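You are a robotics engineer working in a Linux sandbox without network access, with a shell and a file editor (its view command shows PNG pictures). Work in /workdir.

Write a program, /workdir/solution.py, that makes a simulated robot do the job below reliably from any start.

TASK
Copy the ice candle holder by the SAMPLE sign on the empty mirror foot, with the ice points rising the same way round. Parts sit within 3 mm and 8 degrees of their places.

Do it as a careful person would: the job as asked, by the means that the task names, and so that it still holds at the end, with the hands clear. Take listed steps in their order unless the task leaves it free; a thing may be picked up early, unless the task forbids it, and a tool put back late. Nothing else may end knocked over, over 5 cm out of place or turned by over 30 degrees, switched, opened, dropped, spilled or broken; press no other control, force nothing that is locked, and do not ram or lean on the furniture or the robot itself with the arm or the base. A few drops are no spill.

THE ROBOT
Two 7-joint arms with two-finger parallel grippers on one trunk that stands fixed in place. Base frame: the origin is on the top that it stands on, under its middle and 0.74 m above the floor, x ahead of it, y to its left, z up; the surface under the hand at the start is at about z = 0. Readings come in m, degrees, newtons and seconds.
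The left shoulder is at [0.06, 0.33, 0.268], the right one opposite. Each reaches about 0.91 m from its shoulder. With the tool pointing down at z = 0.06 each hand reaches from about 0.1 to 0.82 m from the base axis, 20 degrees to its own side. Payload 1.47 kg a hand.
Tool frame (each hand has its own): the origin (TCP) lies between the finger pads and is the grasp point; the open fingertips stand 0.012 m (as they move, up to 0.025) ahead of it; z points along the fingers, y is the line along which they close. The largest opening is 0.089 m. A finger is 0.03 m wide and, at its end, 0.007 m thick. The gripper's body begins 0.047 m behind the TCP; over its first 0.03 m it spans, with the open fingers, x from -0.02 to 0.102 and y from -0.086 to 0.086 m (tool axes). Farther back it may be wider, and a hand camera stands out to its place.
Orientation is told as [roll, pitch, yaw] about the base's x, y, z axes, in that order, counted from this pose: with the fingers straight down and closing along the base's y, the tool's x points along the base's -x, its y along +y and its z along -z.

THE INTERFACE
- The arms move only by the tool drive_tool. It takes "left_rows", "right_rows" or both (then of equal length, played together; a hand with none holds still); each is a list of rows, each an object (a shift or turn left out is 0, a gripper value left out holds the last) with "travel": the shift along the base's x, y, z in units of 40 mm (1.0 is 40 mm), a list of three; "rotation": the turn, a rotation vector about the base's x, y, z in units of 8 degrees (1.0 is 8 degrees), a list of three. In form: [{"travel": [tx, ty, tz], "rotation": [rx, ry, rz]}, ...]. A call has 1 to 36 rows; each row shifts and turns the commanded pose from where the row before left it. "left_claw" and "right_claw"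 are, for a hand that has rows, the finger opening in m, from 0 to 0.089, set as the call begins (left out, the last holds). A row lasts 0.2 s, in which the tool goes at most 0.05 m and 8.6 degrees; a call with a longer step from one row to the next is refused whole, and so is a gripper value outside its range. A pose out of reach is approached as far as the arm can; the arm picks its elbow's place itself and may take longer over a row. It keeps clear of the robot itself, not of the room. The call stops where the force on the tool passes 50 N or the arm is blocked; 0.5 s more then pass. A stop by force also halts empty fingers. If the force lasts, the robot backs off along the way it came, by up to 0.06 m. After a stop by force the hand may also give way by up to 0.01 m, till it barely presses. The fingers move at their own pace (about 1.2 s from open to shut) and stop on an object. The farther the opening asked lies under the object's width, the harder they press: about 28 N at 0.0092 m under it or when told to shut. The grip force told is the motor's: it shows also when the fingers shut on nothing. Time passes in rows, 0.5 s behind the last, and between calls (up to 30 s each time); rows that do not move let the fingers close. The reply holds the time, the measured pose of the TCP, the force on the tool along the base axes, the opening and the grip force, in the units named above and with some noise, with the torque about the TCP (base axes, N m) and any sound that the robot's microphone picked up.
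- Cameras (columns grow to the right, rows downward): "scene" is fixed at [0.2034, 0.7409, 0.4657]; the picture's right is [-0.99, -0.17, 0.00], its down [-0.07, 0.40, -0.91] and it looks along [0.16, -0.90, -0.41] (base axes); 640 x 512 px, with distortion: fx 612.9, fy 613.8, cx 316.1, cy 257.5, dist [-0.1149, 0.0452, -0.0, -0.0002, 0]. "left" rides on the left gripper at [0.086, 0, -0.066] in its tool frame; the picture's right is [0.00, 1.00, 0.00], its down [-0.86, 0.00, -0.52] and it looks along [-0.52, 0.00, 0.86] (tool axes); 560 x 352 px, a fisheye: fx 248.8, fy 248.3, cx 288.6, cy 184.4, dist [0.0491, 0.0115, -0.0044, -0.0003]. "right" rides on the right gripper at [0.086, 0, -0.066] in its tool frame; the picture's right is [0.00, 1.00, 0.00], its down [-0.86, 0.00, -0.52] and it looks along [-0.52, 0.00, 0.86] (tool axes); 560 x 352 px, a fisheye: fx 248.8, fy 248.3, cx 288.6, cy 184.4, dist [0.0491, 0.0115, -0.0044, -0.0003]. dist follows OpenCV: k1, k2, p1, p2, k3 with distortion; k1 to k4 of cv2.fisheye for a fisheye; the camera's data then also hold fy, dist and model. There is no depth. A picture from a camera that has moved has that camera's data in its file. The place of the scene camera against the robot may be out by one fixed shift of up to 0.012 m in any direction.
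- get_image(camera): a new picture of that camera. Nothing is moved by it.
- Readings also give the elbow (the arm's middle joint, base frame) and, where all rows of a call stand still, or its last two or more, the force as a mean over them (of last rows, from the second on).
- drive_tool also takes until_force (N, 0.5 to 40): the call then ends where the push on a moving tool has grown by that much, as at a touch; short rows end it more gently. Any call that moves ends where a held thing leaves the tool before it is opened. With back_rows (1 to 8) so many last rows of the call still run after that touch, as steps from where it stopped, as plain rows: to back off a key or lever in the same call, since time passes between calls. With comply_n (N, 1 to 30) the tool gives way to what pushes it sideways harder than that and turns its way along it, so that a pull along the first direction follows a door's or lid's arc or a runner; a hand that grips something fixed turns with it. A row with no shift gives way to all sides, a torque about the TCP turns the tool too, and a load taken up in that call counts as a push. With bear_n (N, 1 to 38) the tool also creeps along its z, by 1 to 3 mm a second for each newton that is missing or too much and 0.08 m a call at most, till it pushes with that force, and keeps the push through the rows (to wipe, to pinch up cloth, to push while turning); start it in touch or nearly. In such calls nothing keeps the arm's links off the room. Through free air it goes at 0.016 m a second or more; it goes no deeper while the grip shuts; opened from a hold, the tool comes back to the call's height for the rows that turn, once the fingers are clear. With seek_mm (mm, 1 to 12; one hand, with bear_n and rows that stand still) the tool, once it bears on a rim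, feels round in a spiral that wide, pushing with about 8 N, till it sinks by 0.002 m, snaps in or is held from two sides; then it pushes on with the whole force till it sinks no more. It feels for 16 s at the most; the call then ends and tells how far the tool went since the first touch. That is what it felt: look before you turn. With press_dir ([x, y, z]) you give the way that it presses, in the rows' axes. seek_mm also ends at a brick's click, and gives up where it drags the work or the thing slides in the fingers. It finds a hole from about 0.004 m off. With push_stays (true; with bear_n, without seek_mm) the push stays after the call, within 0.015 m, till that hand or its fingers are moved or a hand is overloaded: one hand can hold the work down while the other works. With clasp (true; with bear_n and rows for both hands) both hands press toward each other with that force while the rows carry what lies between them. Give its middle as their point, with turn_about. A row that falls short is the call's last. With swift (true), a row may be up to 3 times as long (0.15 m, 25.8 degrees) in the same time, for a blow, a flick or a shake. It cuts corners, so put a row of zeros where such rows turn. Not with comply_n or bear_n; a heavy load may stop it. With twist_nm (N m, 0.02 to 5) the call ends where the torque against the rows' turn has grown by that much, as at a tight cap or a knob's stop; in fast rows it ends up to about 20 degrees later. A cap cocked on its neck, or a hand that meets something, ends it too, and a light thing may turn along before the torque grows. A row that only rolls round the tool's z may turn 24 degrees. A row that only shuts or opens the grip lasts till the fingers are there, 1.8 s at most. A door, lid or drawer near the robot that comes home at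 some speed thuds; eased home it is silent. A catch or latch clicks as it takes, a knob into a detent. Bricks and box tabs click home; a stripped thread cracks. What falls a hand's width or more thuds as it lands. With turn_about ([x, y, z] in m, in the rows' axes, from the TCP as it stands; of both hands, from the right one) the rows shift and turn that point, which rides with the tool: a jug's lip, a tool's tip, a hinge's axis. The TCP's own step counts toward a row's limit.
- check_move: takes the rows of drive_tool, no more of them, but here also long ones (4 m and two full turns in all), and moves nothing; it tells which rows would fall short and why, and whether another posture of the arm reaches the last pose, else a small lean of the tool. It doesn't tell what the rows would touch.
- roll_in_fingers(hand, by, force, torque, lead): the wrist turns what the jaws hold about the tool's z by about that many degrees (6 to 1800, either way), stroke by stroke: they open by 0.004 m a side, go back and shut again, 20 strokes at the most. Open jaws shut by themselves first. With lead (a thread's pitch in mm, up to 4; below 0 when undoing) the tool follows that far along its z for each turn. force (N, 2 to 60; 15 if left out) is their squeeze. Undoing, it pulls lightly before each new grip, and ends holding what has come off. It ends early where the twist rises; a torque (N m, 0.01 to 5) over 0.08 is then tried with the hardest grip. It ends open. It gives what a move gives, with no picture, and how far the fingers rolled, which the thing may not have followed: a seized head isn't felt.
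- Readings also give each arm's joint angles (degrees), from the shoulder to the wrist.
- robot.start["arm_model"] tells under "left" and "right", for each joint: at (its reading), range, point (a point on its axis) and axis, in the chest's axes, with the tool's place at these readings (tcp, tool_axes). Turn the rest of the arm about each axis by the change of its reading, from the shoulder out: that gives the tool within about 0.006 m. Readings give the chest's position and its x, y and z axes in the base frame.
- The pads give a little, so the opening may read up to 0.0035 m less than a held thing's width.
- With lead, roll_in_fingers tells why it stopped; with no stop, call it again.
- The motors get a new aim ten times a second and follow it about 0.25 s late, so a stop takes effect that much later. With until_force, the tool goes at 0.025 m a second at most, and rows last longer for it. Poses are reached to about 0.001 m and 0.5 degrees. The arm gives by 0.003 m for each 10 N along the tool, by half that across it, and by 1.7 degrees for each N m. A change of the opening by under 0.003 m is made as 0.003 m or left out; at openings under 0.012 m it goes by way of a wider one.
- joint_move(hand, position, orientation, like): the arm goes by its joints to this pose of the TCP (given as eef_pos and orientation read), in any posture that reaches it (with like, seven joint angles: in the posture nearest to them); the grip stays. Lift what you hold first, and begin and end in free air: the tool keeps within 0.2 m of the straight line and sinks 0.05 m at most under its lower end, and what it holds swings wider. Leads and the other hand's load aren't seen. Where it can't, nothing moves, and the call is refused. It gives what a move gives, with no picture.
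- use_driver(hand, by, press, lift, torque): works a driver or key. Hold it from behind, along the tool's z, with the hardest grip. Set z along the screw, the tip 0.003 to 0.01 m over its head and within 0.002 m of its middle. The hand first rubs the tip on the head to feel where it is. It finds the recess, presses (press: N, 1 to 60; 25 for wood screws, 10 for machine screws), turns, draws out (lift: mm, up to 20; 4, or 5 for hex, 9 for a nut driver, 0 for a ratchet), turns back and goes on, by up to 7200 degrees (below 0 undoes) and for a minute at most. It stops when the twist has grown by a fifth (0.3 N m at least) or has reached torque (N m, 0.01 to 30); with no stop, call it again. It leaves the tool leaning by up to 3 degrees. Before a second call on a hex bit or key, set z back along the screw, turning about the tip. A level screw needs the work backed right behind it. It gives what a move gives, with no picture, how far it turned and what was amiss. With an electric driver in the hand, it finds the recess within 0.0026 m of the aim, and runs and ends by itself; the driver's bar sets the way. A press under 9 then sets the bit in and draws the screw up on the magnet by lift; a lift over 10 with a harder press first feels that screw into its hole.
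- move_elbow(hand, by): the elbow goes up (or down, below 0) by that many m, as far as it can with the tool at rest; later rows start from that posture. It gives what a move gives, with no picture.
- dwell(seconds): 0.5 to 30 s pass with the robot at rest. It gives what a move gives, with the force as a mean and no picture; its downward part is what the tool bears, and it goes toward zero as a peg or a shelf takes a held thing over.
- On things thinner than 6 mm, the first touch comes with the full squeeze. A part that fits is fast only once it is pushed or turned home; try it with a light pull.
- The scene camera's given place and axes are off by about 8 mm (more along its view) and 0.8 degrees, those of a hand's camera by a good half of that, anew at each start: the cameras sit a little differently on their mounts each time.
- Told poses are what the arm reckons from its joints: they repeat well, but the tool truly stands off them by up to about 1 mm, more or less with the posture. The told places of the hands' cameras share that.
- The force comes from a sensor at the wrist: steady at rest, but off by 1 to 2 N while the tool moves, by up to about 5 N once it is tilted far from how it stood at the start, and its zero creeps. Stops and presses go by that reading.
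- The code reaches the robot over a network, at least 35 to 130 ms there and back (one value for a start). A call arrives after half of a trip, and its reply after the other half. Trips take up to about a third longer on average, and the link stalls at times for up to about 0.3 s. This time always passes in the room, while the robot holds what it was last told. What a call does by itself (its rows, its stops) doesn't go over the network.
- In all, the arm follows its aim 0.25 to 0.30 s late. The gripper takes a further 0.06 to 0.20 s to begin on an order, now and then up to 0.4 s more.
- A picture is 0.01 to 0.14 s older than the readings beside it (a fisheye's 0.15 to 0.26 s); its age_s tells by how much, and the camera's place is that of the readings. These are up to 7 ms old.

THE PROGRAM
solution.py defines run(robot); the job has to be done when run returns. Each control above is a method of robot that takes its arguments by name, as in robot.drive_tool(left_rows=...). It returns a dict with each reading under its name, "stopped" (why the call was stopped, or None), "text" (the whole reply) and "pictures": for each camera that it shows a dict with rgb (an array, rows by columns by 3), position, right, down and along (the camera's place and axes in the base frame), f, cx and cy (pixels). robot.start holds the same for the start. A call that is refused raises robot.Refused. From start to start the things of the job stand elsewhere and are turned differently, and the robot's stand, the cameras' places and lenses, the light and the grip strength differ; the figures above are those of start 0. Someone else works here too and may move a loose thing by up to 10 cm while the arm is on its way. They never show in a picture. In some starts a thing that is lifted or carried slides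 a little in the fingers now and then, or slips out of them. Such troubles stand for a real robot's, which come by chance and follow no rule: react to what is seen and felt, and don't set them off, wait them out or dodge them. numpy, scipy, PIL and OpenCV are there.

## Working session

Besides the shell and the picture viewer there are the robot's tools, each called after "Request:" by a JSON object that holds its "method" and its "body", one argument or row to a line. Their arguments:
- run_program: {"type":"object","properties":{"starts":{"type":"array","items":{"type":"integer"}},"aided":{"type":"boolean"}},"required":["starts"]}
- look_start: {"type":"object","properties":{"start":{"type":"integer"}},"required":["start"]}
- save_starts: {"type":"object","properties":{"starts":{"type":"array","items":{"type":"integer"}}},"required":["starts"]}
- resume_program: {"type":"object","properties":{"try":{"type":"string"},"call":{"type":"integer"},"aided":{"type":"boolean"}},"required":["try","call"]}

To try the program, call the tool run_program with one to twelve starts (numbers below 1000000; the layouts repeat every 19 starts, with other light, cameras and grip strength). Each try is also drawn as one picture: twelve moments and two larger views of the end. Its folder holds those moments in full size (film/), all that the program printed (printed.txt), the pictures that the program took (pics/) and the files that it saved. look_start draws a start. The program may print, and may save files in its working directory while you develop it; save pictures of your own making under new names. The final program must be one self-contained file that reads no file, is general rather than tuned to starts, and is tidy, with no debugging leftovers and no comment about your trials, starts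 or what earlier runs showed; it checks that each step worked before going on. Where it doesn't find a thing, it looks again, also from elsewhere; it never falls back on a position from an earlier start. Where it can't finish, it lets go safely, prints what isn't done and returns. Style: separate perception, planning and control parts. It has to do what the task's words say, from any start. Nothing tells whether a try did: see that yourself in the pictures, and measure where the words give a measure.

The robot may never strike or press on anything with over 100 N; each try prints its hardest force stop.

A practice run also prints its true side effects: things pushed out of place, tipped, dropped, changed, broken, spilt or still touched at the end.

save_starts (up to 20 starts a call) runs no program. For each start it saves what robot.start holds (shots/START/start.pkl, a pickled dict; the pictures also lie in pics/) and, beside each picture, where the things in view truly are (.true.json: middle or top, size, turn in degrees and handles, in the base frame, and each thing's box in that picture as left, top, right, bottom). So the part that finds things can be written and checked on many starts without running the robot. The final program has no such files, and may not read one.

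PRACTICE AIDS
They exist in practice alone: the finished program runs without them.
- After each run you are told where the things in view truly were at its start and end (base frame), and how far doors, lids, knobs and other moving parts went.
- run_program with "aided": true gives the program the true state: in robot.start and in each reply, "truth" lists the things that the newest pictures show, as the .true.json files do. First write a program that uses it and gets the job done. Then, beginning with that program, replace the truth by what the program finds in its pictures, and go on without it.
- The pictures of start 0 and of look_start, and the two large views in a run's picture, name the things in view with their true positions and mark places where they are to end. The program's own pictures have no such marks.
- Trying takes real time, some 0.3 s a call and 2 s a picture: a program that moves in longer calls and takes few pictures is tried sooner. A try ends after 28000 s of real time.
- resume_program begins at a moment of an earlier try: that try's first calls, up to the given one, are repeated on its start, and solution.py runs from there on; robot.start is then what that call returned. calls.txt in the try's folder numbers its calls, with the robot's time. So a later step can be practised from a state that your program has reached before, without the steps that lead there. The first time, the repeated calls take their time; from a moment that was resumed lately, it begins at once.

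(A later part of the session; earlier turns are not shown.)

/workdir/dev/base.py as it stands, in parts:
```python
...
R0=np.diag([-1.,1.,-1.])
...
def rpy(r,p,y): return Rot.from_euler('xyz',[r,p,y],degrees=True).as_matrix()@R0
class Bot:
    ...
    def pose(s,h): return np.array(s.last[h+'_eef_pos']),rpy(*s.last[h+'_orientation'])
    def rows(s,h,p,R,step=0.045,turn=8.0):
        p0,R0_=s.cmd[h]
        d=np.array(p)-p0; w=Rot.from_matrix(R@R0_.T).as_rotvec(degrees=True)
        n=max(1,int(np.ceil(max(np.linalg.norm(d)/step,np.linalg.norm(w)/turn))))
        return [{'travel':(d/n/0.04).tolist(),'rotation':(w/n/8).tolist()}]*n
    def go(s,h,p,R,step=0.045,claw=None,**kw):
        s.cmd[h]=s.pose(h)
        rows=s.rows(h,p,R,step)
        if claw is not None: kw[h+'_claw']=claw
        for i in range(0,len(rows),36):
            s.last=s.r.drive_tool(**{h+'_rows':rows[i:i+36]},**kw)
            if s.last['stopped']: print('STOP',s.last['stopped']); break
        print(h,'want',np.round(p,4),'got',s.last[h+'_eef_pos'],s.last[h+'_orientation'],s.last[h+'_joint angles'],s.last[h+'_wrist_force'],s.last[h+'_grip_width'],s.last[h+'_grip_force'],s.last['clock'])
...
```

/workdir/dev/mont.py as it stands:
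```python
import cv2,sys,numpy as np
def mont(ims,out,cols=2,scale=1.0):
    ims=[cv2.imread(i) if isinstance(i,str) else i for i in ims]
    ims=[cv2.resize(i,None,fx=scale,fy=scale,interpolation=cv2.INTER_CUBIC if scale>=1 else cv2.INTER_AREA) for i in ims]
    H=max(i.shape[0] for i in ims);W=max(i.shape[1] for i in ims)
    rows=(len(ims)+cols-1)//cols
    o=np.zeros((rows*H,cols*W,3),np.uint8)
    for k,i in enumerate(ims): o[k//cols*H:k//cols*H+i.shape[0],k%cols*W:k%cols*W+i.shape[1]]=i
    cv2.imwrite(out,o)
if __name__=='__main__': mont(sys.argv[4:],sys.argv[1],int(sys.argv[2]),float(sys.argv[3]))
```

View /workdir/v/a.png

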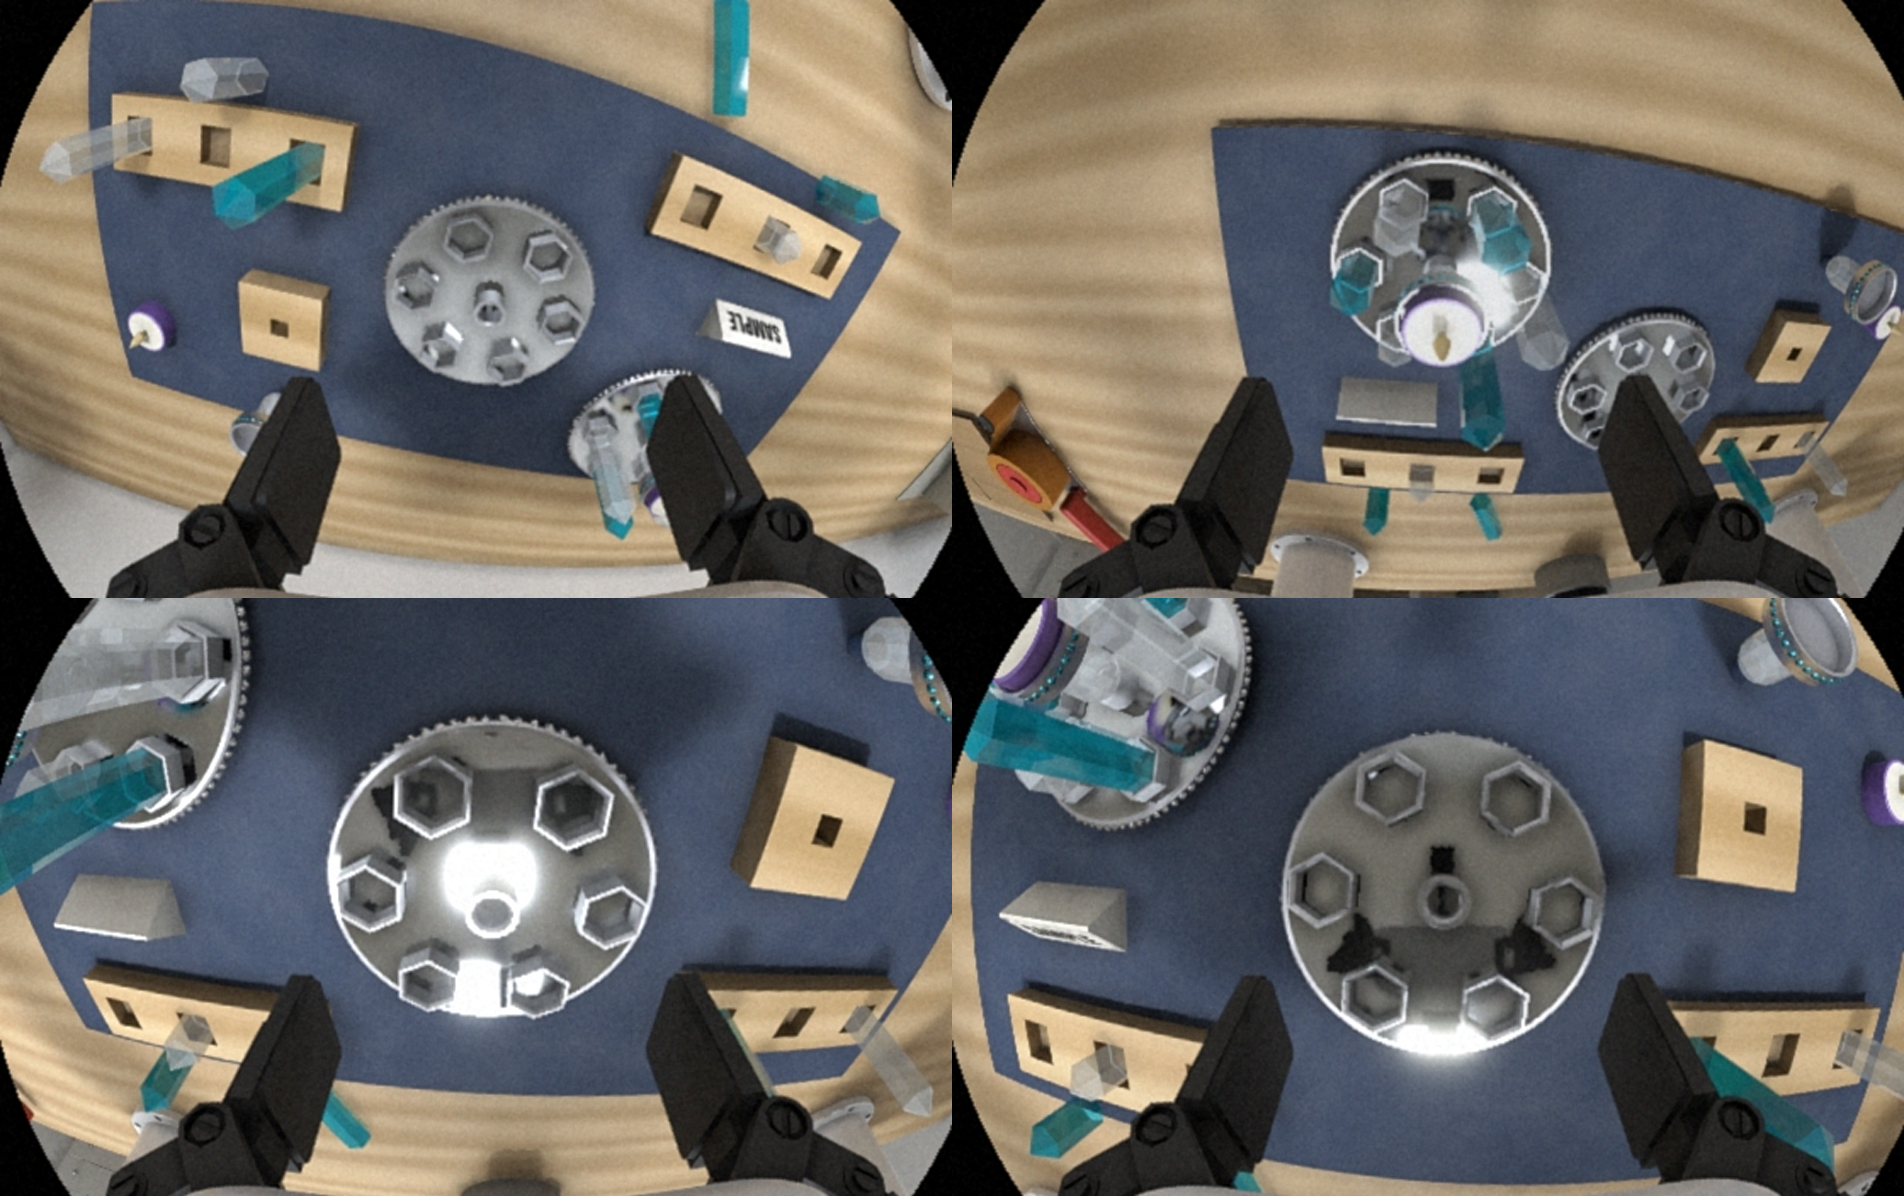

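View /workdir/v/b.png

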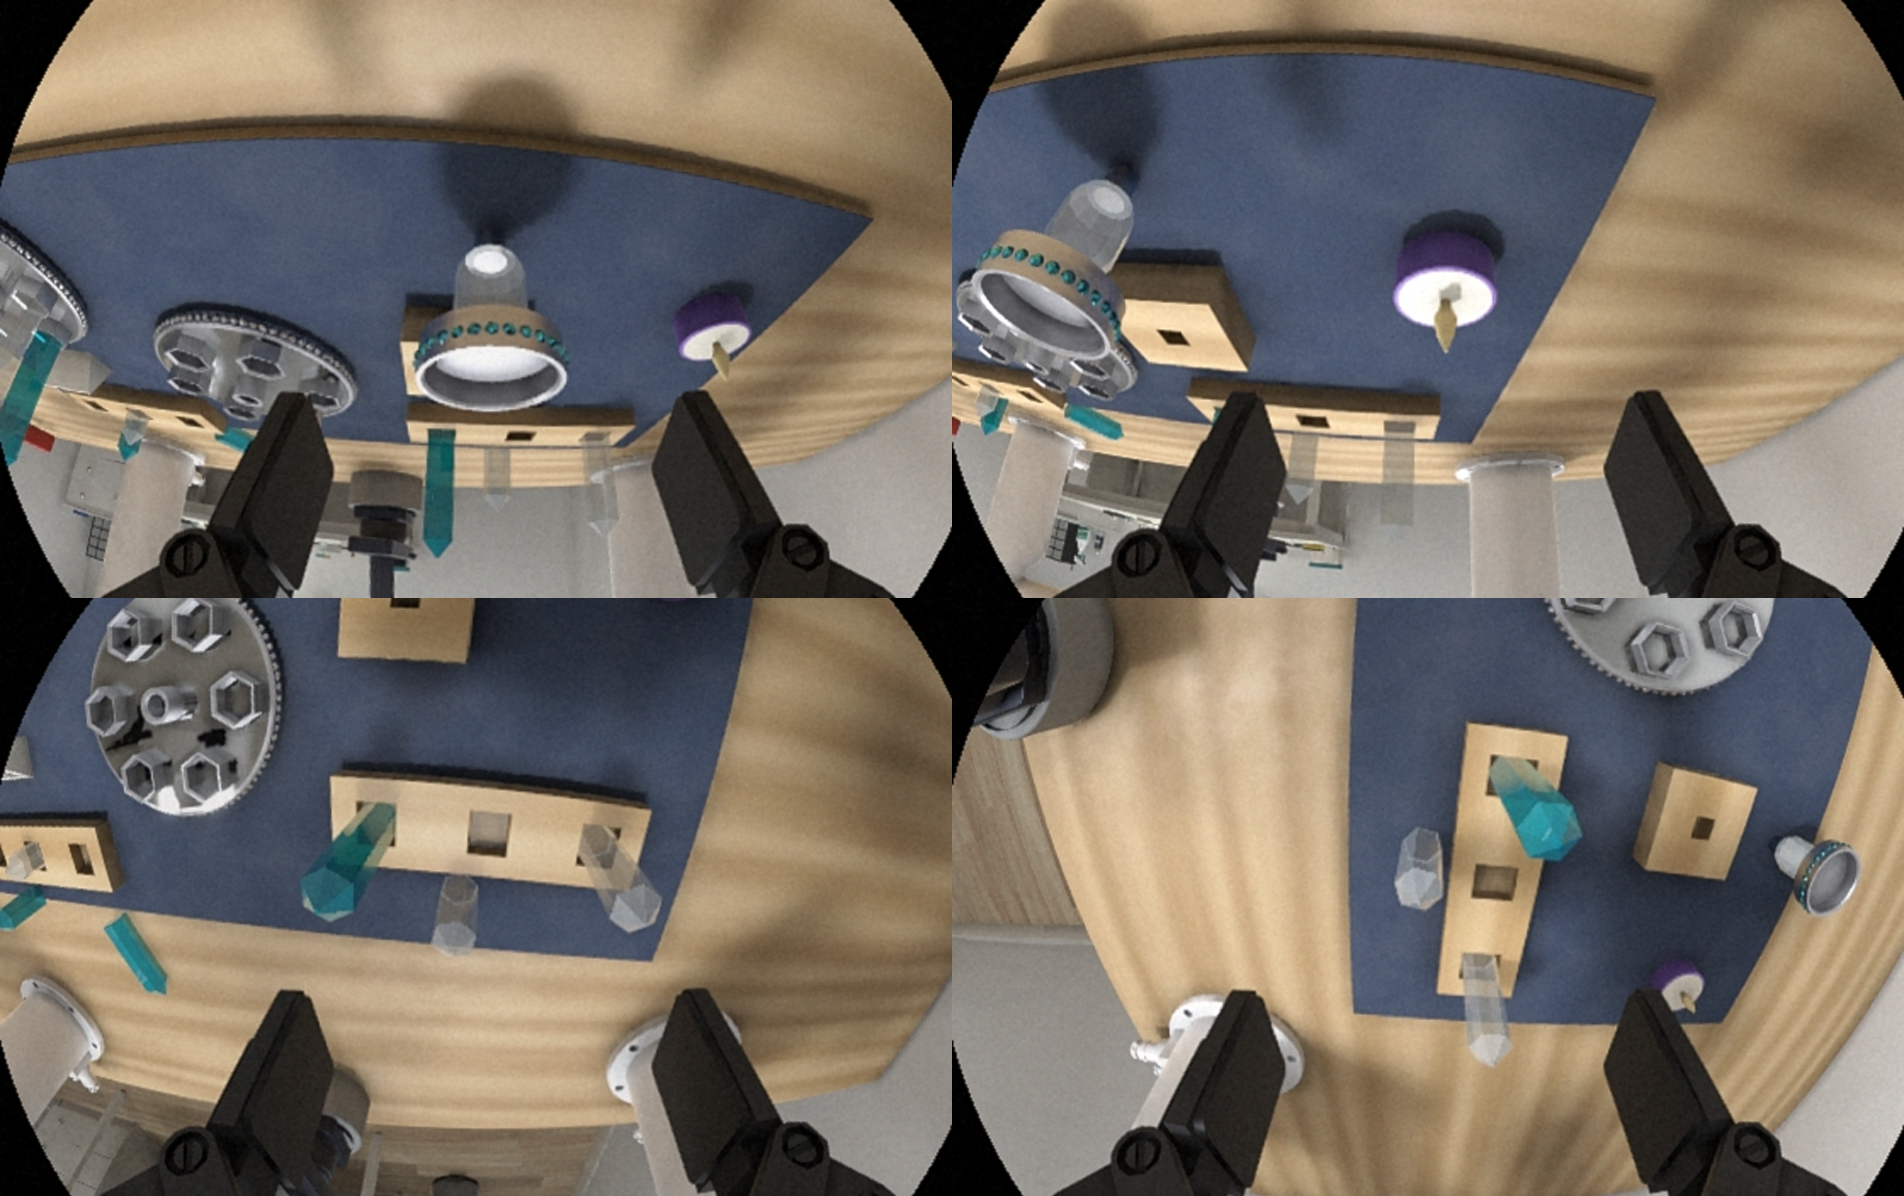

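View /workdir/v/c.png

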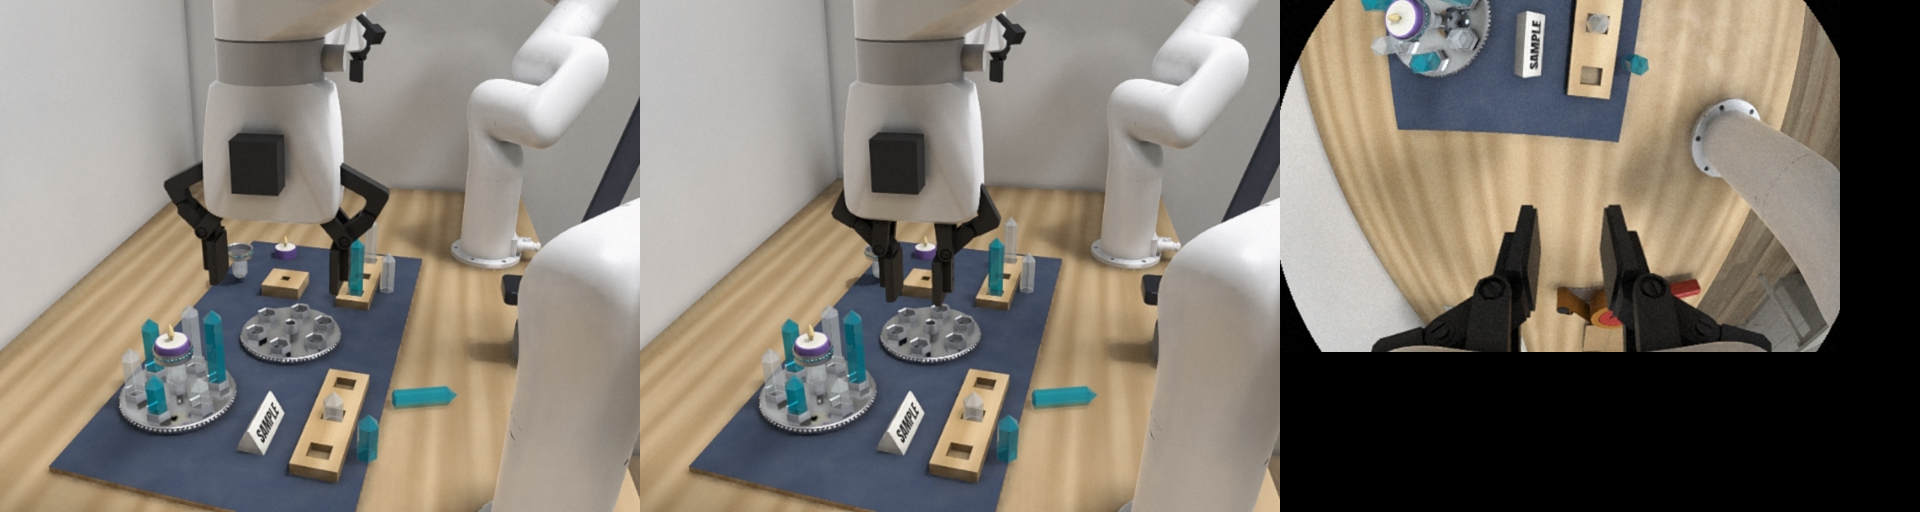

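```bash
cd /workdir; python3 dev/mont.py v/a.png 3 0.8 shots/{10,11,12,13,14,15,16,17,18}/pics/000_scene.png; python3 -c "
import pickle,numpy as np,sys
sys.path.insert(0,'dev')
from base import *
for s in range(19):
    d=pickle.load(open(f'shots/{s}/start.pkl','rb'))
    o=[]
    for h in ['left','right']:
        v=d['pictures'][h];R=rpy(*d[h+'_orientation'])
        o+=[np.round(R.T@(v['position']-d[h+'_eef_pos']),4),np.round(R.T@v['along'],3)]
    print(s,*o,v['f'],v['cx'],v['cy'],v['rgb'].shape,v['model'],d['left_joint angles'][6],d['right_joint angles'][6],d['arm_model']['left']['point'][0])
"
cat dev/base.py > solution.py; cat >> solution.py <<'EOF'
def run(robot):
    b=Bot(robot)
    b.go('right',[0.30,-0.45,0.28],rpy(0,0,-90))
    b.go('left',[0.30,0.45,0.28],rpy(0,0,90))
    def chk(h,way):
        p,R=b.pose(h); rows=[]
        for q,Q in way:
            rows.append({'travel':((np.array(q)-p)/0.04).tolist(),'rotation':(Rot.from_matrix(Q@R.T).as_rotvec(degrees=True)/8).tolist()}); p,R=np.array(q),Q
        t=time.time(); r=robot.check_move(**{h+'_rows':rows}); return r['text']+' %.1f'%(time.time()-t)
    for xy in [(0.139,0.242),(0.118,0.218),(0.171,0.268),(0.124,0.003),(0.2,0.25)]:
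        for h,sg in (('left',1),('right',-1)):
            for yaw in (-30,30,90,150,210,265):
                R=rpy(0,0,sg*yaw)
                print(xy,h,sg*yaw,chk(h,[((0.33,0.1*sg,0.22),R),((*xy,0.18),R),((*xy,0.04),R)]))
EOF
```

```text
0 [ 0.0867 -0.0008 -0.0669] [-0.518 -0.002  0.855] [ 0.087  -0.0001 -0.0665] [-0.519 -0.002  0.855] 248.8 288.6 184.4 (352, 560, 3) fisheye -152.7 -137.9 [0.06, 0.33, 0.0]
1 [ 0.0866 -0.001  -0.0672] [-0.517  0.001  0.856] [ 0.0869 -0.0004 -0.0665] [-0.518  0.002  0.855] 248.8 288.6 184.4 (352, 560, 3) fisheye -140.8 -154.2 [0.06, 0.33, 0.0]
2 [ 0.0862 -0.0009 -0.067 ] [-0.517 -0.     0.856] [ 0.0864 -0.0005 -0.0656] [-0.517  0.     0.856] 248.8 288.6 184.4 (352, 560, 3) fisheye -139.7 155.7 [0.06, 0.33, 0.0]
3 [ 0.0864 -0.0008 -0.0668] [-0.516 -0.001  0.856] [ 0.0865 -0.0004 -0.0666] [-0.516 -0.001  0.856] 248.8 288.6 184.4 (352, 560, 3) fisheye -154.7 -138.5 [0.06, 0.33, 0.0]
4 [ 0.0863 -0.001  -0.0667] [-0.518  0.     0.855] [ 0.0868 -0.0001 -0.067 ] [-0.516 -0.001  0.856] 248.8 288.6 184.4 (352, 560, 3) fisheye -156.3 -149.0 [0.06, 0.33, 0.0]
5 [ 0.0862 -0.0009 -0.0671] [-0.517 -0.     0.856] [ 0.087  -0.0004 -0.0666] [-0.518 -0.002  0.856] 248.8 288.6 184.4 (352, 560, 3) fisheye -142.2 -141.2 [0.06, 0.33, 0.0]
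6 [ 0.0866 -0.0008 -0.0669] [-0.517 -0.001  0.856] [ 0.0867 -0.0001 -0.0666] [-0.516 -0.001  0.857] 248.8 288.6 184.4 (352, 560, 3) fisheye -140.9 -138.0 [0.06, 0.33, 0.0]
7 [ 0.0863 -0.0009 -0.0669] [-0.516 -0.     0.856] [ 0.0866 -0.0003 -0.0661] [-0.516 -0.001  0.856] 248.8 288.6 184.4 (352, 560, 3) fisheye -155.5 -149.9 [0.06, 0.33, 0.0]
8 [ 0.0866 -0.0005 -0.067 ] [-0.517 -0.     0.856] [ 0.087   0.     -0.0668] [-0.517  0.     0.856] 248.8 288.6 184.4 (352, 560, 3) fisheye -151.0 -138.8 [0.06, 0.33, 0.0]
9 [ 0.087  -0.0005 -0.0666] [-0.517 -0.002  0.856] [ 0.0867 -0.0001 -0.0666] [-0.517 -0.001  0.856] 248.8 288.6 184.4 (352, 560, 3) fisheye -140.8 -138.6 [0.06, 0.33, 0.0]
10 [ 0.0864 -0.0007 -0.067 ] [-0.516  0.002  0.856] [ 0.0881 -0.0003 -0.0657] [-0.516  0.002  0.857] 248.8 288.6 184.4 (352, 560, 3) fisheye -155.3 -140.7 [0.06, 0.33, 0.0]
11 [ 0.0864 -0.001  -0.0671] [-0.517 -0.001  0.856] [ 0.0867 -0.0004 -0.0666] [-0.517 -0.001  0.856] 248.8 288.6 184.4 (352, 560, 3) fisheye -138.4 -139.5 [0.06, 0.33, 0.0]
12 [ 0.0861 -0.0006 -0.0668] [-0.516 -0.001  0.857] [ 0.0869  0.     -0.0664] [-0.516 -0.001  0.856] 248.8 288.6 184.4 (352, 560, 3) fisheye -150.7 -138.1 [0.06, 0.33, 0.0]
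13 [ 0.0864 -0.0009 -0.067 ] [-0.517 -0.     0.856] [ 0.087  -0.0003 -0.0667] [-0.518  0.001  0.856] 248.8 288.6 184.4 (352, 560, 3) fisheye -138.4 -138.8 [0.06, 0.33, 0.0]
14 [ 0.0863 -0.0007 -0.0671] [-0.517  0.001  0.856] [ 0.0867 -0.0003 -0.0667] [-0.517 -0.001  0.856] 248.8 288.6 184.4 (352, 560, 3) fisheye -154.5 -138.2 [0.06, 0.33, 0.0]
15 [ 0.0866 -0.0008 -0.0668] [-0.518 -0.     0.856] [ 0.0871 -0.0007 -0.0668] [-0.518  0.001  0.856] 248.8 288.6 184.4 (352, 560, 3) fisheye -142.2 -137.5 [0.06, 0.33, 0.0]
16 [ 0.0866 -0.0007 -0.0669] [-0.518 -0.001  0.856] [ 0.0865 -0.0002 -0.0668] [-0.517 -0.001  0.856] 248.8 288.6 184.4 (352, 560, 3) fisheye -155.2 -139.6 [0.06, 0.33, 0.0]
17 [ 0.0862 -0.0008 -0.0673] [-0.518 -0.     0.856] [ 0.0868  0.0001 -0.0666] [-0.518 -0.001  0.856] 248.8 288.6 184.4 (352, 560, 3) fisheye -154.2 -138.6 [0.06, 0.33, 0.0]
18 [ 0.0863 -0.0007 -0.0672] [-0.517  0.002  0.856] [ 0.0871 -0.0001 -0.0666] [-0.517  0.002  0.856] 248.8 288.6 184.4 (352, 560, 3) fisheye -155.5 -138.7 [0.06, 0.33, 0.0]
```

View /workdir/v/a.png

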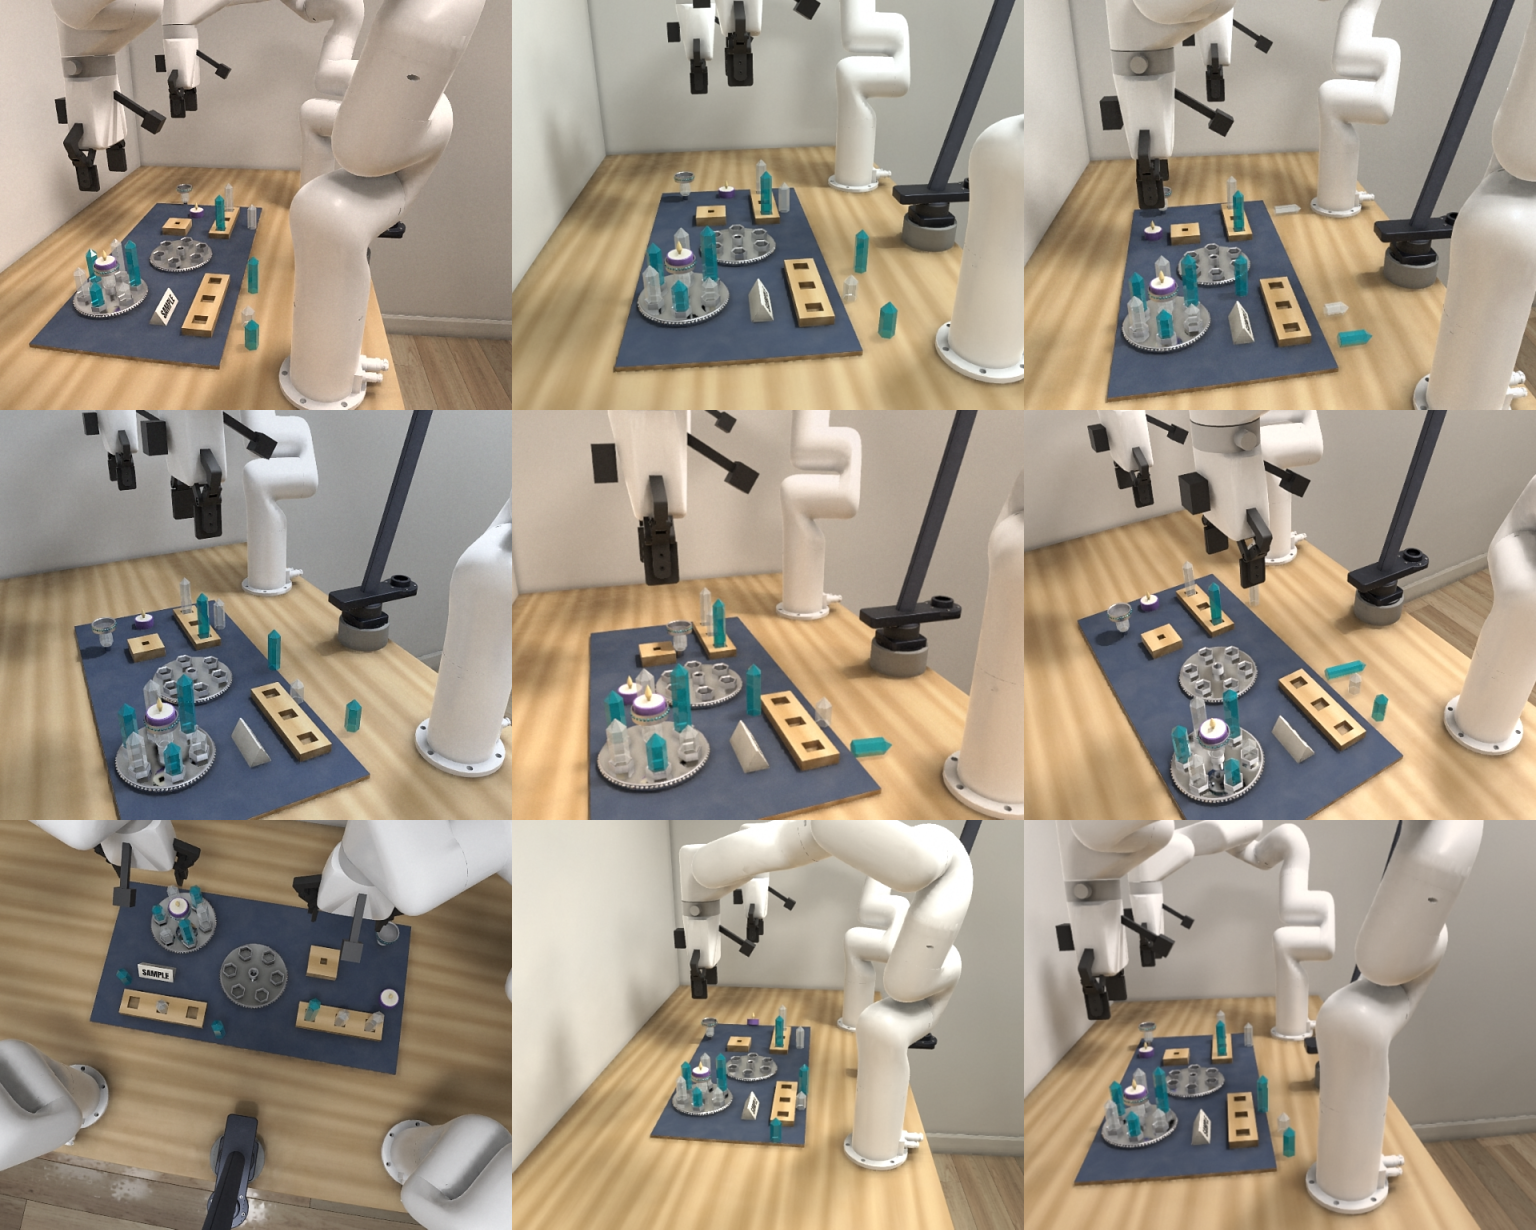

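Request:
{"method": "run_program", "body": {
  "starts": [18],
  "aided": true
}}

```text
start 18: the program ran to its end; ended at 14 s after 62 calls; force stops 0; side effects: none; picture: runs/003_start18/film.png
truly, at the start (base frame, m): empty mirror foot middle [0.323, -0.018, 0.02], turned -88.0 degrees; stemmed candle cup middle [0.467, -0.263, 0.039], turned -71.0 degrees; purple tea light middle [0.461, -0.192, 0.028], turned 118.0 degrees; clear ice point middle [0.141, 0.176, 0.021], turned 136.0 degrees; teal ice point middle [0.139, 0.242, 0.027], turned -130.0 degrees; clear ice point middle [0.191, -0.234, 0.041], turned 37.0 degrees; teal ice point middle [0.174, 0.108, 0.047], turned 49.0 degrees; clear ice point middle [0.265, -0.265, 0.057], turned -88.0 degrees; teal ice point middle [0.262, -0.145, 0.063], turned -88.0 degrees; finished ice candle holder middle [0.408, 0.149, 0.064], turned -88.0 degrees; goblet stand middle [0.377, -0.152, 0.018], turned -88.0 degrees; sample sign middle [0.292, 0.176, 0.022], turned -88.0 degrees; right ice rack middle [0.264, -0.205, 0.016], turned -88.0 degrees; blue project board middle [0.333, -0.018, 0.004], turned -88.0 degrees; left ice rack middle [0.218, 0.143, 0.016], turned -88.0 degrees
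truly, at the end (base frame, m): empty mirror foot middle [0.323, -0.018, 0.02], turned -88.0 degrees; stemmed candle cup middle [0.467, -0.263, 0.039], turned -71.0 degrees; purple tea light middle [0.461, -0.192, 0.028], turned 118.0 degrees; clear ice point middle [0.141, 0.176, 0.021], turned 136.0 degrees; teal ice point middle [0.139, 0.242, 0.027], turned -130.0 degrees; clear ice point middle [0.191, -0.234, 0.041], turned 37.0 degrees; teal ice point middle [0.174, 0.108, 0.047], turned 49.0 degrees; clear ice point middle [0.265, -0.265, 0.057], turned -88.0 degrees; teal ice point middle [0.262, -0.145, 0.063], turned -88.0 degrees; right ice rack middle [0.264, -0.205, 0.016], turned -88.0 degrees; red tape gun middle [0.112, 0.649, 0.029], turned 10.0 degrees; sample sign middle [0.292, 0.176, 0.022], turned -88.0 degrees; finished ice candle holder middle [0.408, 0.149, 0.064], turned -88.0 degrees; goblet stand middle [0.377, -0.152, 0.018], turned -88.0 degrees; left ice rack middle [0.218, 0.143, 0.016], turned -88.0 degrees
clear posture reaches the last pose from here; it does with the tool turned by [-3.0, 30.0, 0.0] degrees about the base axes) 0.8
(0.124, 0.003) left -30 every row is in reach 0.1
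(0.124, 0.003) left 30 every row is in reach 0.1
(0.124, 0.003) left 90 every row is in reach 0.1
(0.124, 0.003) left 150 every row is in reach 0.1
(0.124, 0.003) left 210 every row is in reach 0.4
(0.124, 0.003) left 265 every row is in reach 0.1
(0.124, 0.003) right 30 every row is in reach 0.1
(0.124, 0.003) right -30 every row is in reach 0.1
(0.124, 0.003) right -90 every row is in reach 0.1
(0.124, 0.003) right -150 every row is in reach 0.1
(0.124, 0.003) right -210 every row is in reach 0.1
(0.124, 0.003) right -265 every row is in reach 0.1
(0.2, 0.25) left -30 left hand would fall short: row 2, 3 (row 2: the arm would meet the robot's body; short by 0.025 m and 0.0 degrees; no clear posture reaches the last pose from here; it does with the tool turned by [-4.0, 14.0, 0.0] degrees about the base axes) 0.5
(0.2, 0.25) left 30 left hand would fall short: row 3 (row 3: joint 2, 4 at its end (1 is at the shoulder); short by 0.022 m and 0.0 degrees; another posture of the arm reaches the last pose) 0.5
(0.2, 0.25) left 90 left hand would fall short: row 3 (row 3: joint 2, 4 at its end (1 is at the shoulder); short by 0.022 m and 0.0 degrees; another posture of the arm reaches the last pose) 0.5
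(0.2, 0.25) left 150 left hand would fall short: row 3 (row 3: joint 2, 4 at its end (1 is at the shoulder); short by 0.024 m and 0.0 degrees; another posture of the arm reaches the last pose) 0.5
(0.2, 0.25) left 210 left hand would fall short: row 3 (row 3: joint 2, 4 at its end (1 is at the shoulder); short by 0.024 m and 0.0 degrees; another posture of the arm reaches the last pose) 0.5
(0.2, 0.25) left 265 left hand would fall short: row 3 (row 3: joint 2, 4 at its end (1 is at the shoulder); short by 0.024 m and 0.0 degrees; another posture of the arm reaches the last pose) 0.6
(0.2, 0.25) right 30 every row is in reach 0.1
(0.2, 0.25) right -30 right hand would fall short: row 2, 3 (row 2: the arm would meet the other arm; short by 0.043 m and 0.0 degrees; no clear posture reaches the last pose from here; it does with the tool turned by [-4.0, 14.0, 0.0] degrees about the base axes) 0.5
(0.2, 0.25) right -90 every row is in reach 0.1
(0.2, 0.25) right -150 every row is in reach 0.2
(0.2, 0.25) right -210 every row is in reach 0.1
(0.2, 0.25) right -265 every row is in reach 0.1
```

```bash
cd /workdir; head -36 runs/003_start18/printed.txt | sed -e 's/hand would fall short//; s/no clear posture reaches the last pose from here/NOPOST/; s/it does with the tool turned by/lean/; s/degrees about the base axes//; s/the arm would meet//; s/(1 is at the shoulder)//' | cut -c1-170; grep -h -o '"name": "[^"]*", "centre": [^]]*], "size": [^]]*]' shots/*/pics/*.true.json | grep -v -E 'ice|foot|cup|tea|sign|board|goblet' | sort | uniq -c | head -30
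```

```text
right want [ 0.3  -0.45  0.28] got [0.2987, -0.4497, 0.2801] [0.1, 0.0, -90.1] [28.7, -57.5, -36.2, 142.0, -30.0, 89.7, -82.5] [-0.3, -0.3, -0.2] 0.0889 0.2 3.1
left want [0.3  0.45 0.28] got [0.3004, 0.4503, 0.2802] [-0.2, 0.0, 90.0] [1.2, -45.9, -20.1, 143.5, -14.4, 80.6, -100.8] [0.5, 0.0, 0.4] 0.0889 0.0 6.1
(0.139, 0.242) left -30 left : row 2, 3 (row 2:  the robot's body; short by 0.054 m and 0.0 degrees; NOPOST; lean [15.0, 26.0, 0.0] ) 0.8
(0.139, 0.242) left 30 left : row 2, 3 (row 2:  the robot's body; short by 0.036 m and 0.0 degrees; NOPOST) 0.5
(0.139, 0.242) left 90 left : row 2, 3 (row 2:  the robot's body; short by 0.02 m and 0.0 degrees; another posture of the arm reaches the last pose) 0.5
(0.139, 0.242) left 150 left : row 2, 3 (row 2:  the robot's body; short by 0.017 m and 0.0 degrees; NOPOST; lean [13.0, -8.0, 0.0] ) 0.4
(0.139, 0.242) left 210 left : row 2, 3 (row 2:  the robot's body; short by 0.033 m and 0.0 degrees; NOPOST) 0.5
(0.139, 0.242) left 265 left : row 2, 3 (row 2:  the robot's body; short by 0.012 m and 0.0 degrees; NOPOST; lean [11.0, 10.0, 0.0] ) 0.6
(0.139, 0.242) right 30 right : row 2, 3 (row 2:  the other arm; short by 0.058 m and 0.0 degrees; NOPOST) 0.6
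(0.139, 0.242) right -30 right : row 2, 3 (row 2:  the other arm; short by 0.105 m and 0.0 degrees; NOPOST; lean [15.0, 26.0, 0.0] ) 0.5
(0.139, 0.242) right -90 right : row 2, 3 (row 2:  the other arm; short by 0.058 m and 0.0 degrees; NOPOST; lean [0.0, 15.0, 0.0] ) 0.6
(0.139, 0.242) right -150 right : row 2, 3 (row 2:  the other arm; short by 0.058 m and 0.0 degrees; NOPOST) 0.6
(0.139, 0.242) right -210 right : row 2, 3 (row 2:  the other arm; short by 0.046 m and 0.0 degrees; NOPOST; lean [-4.0, 14.0, 0.0] ) 0.6
(0.139, 0.242) right -265 right : row 2, 3 (row 2:  the other arm; short by 0.052 m and 0.0 degrees; NOPOST; lean [-11.0, 10.0, 0.0] ) 0.7
(0.118, 0.218) left -30 left : row 2, 3 (row 2:  the robot's body; short by 0.048 m and 0.0 degrees; NOPOST; lean [14.0, 4.0, 0.0] ) 0.6
(0.118, 0.218) left 30 left : row 2, 3 (row 2:  the robot's body; short by 0.029 m and 0.0 degrees; NOPOST) 0.5
(0.118, 0.218) left 90 left : row 3 (row 3:  the robot's body; short by 0.099 m and 0.0 degrees; another posture of the arm reaches the last pose) 0.4
(0.118, 0.218) left 150 left : row 3 (row 3: joint 2, 4 at its end ; short by 0.075 m and 0.0 degrees; another posture of the arm reaches the last pose) 0.5
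(0.118, 0.218) left 210 left : row 2, 3 (row 2:  the robot's body; short by 0.049 m and 0.0 degrees; NOPOST) 0.5
(0.118, 0.218) left 265 left : row 2, 3 (row 2:  the robot's body; short by 0.023 m and 0.0 degrees; NOPOST; lean [11.0, 10.0, 0.0] ) 0.6
(0.118, 0.218) right 30 right : row 2, 3 (row 2:  the other arm; short by 0.073 m and 0.0 degrees; NOPOST; lean [26.0, 15.0, 0.0] ) 0.6
(0.118, 0.218) right -30 right : row 2, 3 (row 2:  the other arm; short by 0.101 m and 0.0 degrees; NOPOST; lean [14.0, 4.0, 0.0] ) 0.5
(0.118, 0.218) right -90 right : row 2, 3 (row 2:  the other arm; short by 0.045 m and 0.0 degrees; NOPOST; lean [0.0, 30.0, 0.0] ) 0.6
(0.118, 0.218) right -150 right : row 2, 3 (row 2:  the other arm; short by 0.074 m and 0.0 degrees; NOPOST; lean [26.0, 15.0, 0.0] ) 0.6
(0.118, 0.218) right -210 right : row 2, 3 (row 2:  the other arm; short by 0.051 m and 0.0 degrees; NOPOST; lean [-4.0, 14.0, 0.0] ) 0.6
(0.118, 0.218) right -265 right : row 2, 3 (row 2:  the other arm; short by 0.038 m and 0.0 degrees; NOPOST; lean [-1.0, 15.0, 0.0] ) 0.7
(0.171, 0.268) left -30 left : row 2, 3 (row 2:  the robot's body; short by 0.059 m and 0.0 degrees; NOPOST; lean [15.0, 26.0, 0.0] ) 0.5
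(0.171, 0.268) left 30 left : row 2, 3 (row 2:  the robot's body; short by 0.018 m and 0.0 degrees; NOPOST) 0.5
(0.171, 0.268) left 90 left : row 3 (row 3:  the robot's body; short by 0.13 m and 0.0 degrees; NOPOST) 0.5
(0.171, 0.268) left 150 left : row 3 (row 3:  the robot's body; short by 0.102 m and 0.0 degrees; another posture of the arm reaches the last pose) 0.4
(0.171, 0.268) left 210 left : row 2, 3 (row 2:  the robot's body; short by 0.007 m and 0.0 degrees; NOPOST) 0.6
(0.171, 0.268) left 265 left : row 2, 3 (row 2:  the robot's body; short by 0.012 m and 0.0 degrees; NOPOST) 0.8
(0.171, 0.268) right 30 right : row 2, 3 (row 2:  the other arm; short by 0.031 m and 0.0 degrees; NOPOST) 0.7
(0.171, 0.268) right -30 right : row 2, 3 (row 2:  the other arm; short by 0.092 m and 0.0 degrees; NOPOST; lean [15.0, 26.0, 0.0] ) 0.6
(0.171, 0.268) right -90 right : row 2, 3 (row 2:  the other arm; short by 0.056 m and 0.0 degrees; NOPOST) 0.5
(0.171, 0.268) right -150 right : row 2, 3 (row 2:  the other arm; short by 0.01 m and 0.0 degrees; NOPOST) 0.6
```

```bash
cd /workdir; cat > dev/core0.py <<'EOF'
import numpy as np, cv2, pickle
from scipy.spatial.transform import Rotation as Rot
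from scipy.optimize import least_squares
def rotvec(w): return Rot.from_rotvec(w).as_matrix()
def rotz(a): return rotvec([0,0,a])
class View:
    def __init__(s,pic,mount):
        s.rgb=pic['rgb']; s.img=cv2.GaussianBlur(pic['rgb'].astype(np.float32),(0,0),0.6)
        u,_,vt=np.linalg.svd(np.column_stack([pic['right'],pic['down'],pic['along']]))
        s.R0=u@vt; s.p0=np.array(pic['position'],float); s.mount=mount; s.pic=pic
        s.f=np.array([pic['f'],pic['fy']]); s.c=np.array([pic['cx'],pic['cy']]); s.k=pic['dist']
    def pose(s,m=None):
        m=s.mount if m is None else m
        return s.R0@rotvec(m[3:]),s.p0+s.R0@m[:3]
    def project(s,P,m=None):
        R,p=s.pose(m); Q=(P-p)@R
        k=s.k
        if s.pic['model']!='fisheye':
            x=Q[...,:2]/Q[...,2:]; r2=(x**2).sum(-1,keepdims=True)
            return x*(1+k[0]*r2+k[1]*r2*r2)*s.f+s.c
        r=np.hypot(Q[...,0],Q[...,1])+1e-12; t=np.arctan2(r,Q[...,2]); t2=t*t
        return Q[...,:2]*(t*(1+t2*(k[0]+t2*(k[1]+t2*(k[2]+t2*k[3]))))/r)[...,None]*s.f+s.c
    def sample(s,img,uv,inter=cv2.INTER_LINEAR):
        sh=uv.shape[:-1]; u=uv.reshape(sh[0],-1,2).astype(np.float32)
        return cv2.remap(img,u,None,inter).reshape(sh+img.shape[2:])
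    def ortho(s,c,half,res,ex=(0,-1,0),ey=(-1,0,0)):
        a=np.arange(-half,half+1e-9,res); X,Y=np.meshgrid(a,a)
        P=np.array(c)+X[...,None]*np.array(ex)+Y[...,None]*np.array(ey)
        return s.sample(s.rgb,s.project(P),cv2.INTER_CUBIC)[...,::-1].copy()
def board_edges(b):
    x,y,a,hx,hy=b
    C=np.array([[1,1],[-1,1],[-1,-1],[1,-1],[1,1]])*[hx,hy]
    A=[];B=[]
    for i in range(4):
        n=24 if i%2==0 else 46
        t=np.linspace(0.02,0.98,n+1)[:,None]; P=C[i]*(1-t)+C[i+1]*t
        A.append(P[:-1]);B.append(P[1:])
    f=lambda P:np.c_[np.vstack(P),np.zeros(len(np.vstack(P)))]@rotz(a).T+[x,y,0.008]
    return f(A),f(B)
def calibrate(views,mounts,b):
    hands=list(mounts)
    for reach in (16,8,4,3):
        obs=[]
        A,B=board_edges(b)
        for v in views:
            a,c=v.project(A),v.project(B); t=c-a; n=t[:,::-1]*[1,-1]/np.linalg.norm(t,axis=1)[:,None]
            o=np.arange(-reach-3,reach+3.01,0.25)
            m=v.project((A+B)/2)
            uv=m[:,None,None]+o[None,:,None,None]*n[:,None,None]+np.linspace(-.3,.3,5)[None,None,:,None]*t[:,None,None]
            pr=v.sample(v.img,uv).mean(2); ch=pr[...,0]-pr[...,2]
            g=-(ch[:,8:]-ch[:,:-8])[:,8:-8]; j=g.argmax(1); i=np.arange(len(j))
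            ok=(ch[i,j+24]<-12)&(ch[i,j]>12)&(j>0)&(j<g.shape[1]-1)&(pr.sum(-1).min(1)>30)
            jj=np.clip(j,1,g.shape[1]-2); d=0.5*(g[i,jj-1]-g[i,jj+1])/(g[i,jj-1]-2*g[i,jj]+g[i,jj+1]-1e-9)
            obs.append((ok,(m+n*(o[j+12]+d*.25)[:,None])[ok],n[ok]))
        def res(x):
            A,B=board_edges(x[:5]);M=(A+B)/2
            r=[((v.project(M[ok],x[5+6*hands.index(v.pic['cam']):][:6])-q)*n).sum(1) for v,(ok,q,n) in zip(views,obs)]
            return np.concatenate(r+[x[5:]/0.01])
        s=least_squares(res,np.r_[b,np.concatenate([mounts[h] for h in hands])],loss='cauchy',f_scale=reach/6,x_scale=0.001)
        b=s.x[:5]
        for i,h in enumerate(hands): mounts[h][:]=s.x[5+6*i:11+6*i]
    print(len(s.fun),np.median(abs(s.fun)),np.round(b,4),{h:np.round(mounts[h]*1000,1) for h in hands})
    return b
EOF
cat > dev/t1.py <<'EOF'
from core0 import *
from mont import mont
P=pickle.load(open('../runs/002_start0/views.pkl','rb'))
mounts={'left':np.zeros(6),'right':np.zeros(6)}
V=[View(p,mounts[p['cam']]) for p in P if p['cam']!='scene']
b=calibrate(V,mounts,np.array([0.362,0.018,np.radians(-5),0.16,0.31]))
pickle.dump((V,b),open('cal0.pkl','wb'))
mont([V[i].ortho([0.352,0.019,0.028],0.075,0.00025) for i in (0,1,4,5,6,14)],'../v/a.png',3)
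EOF
cd dev; python3 t1.py
```

```text
1276 0.23686616095721597 [ 0.3628  0.0181 -0.0911  0.16    0.3101] {'left': array([-0.5,  5.2,  1.3, -3.1,  6.6,  3.8]), 'right': array([-1.1,  3.5,  6.8,  4.5, 10.1,  1.2])}
```

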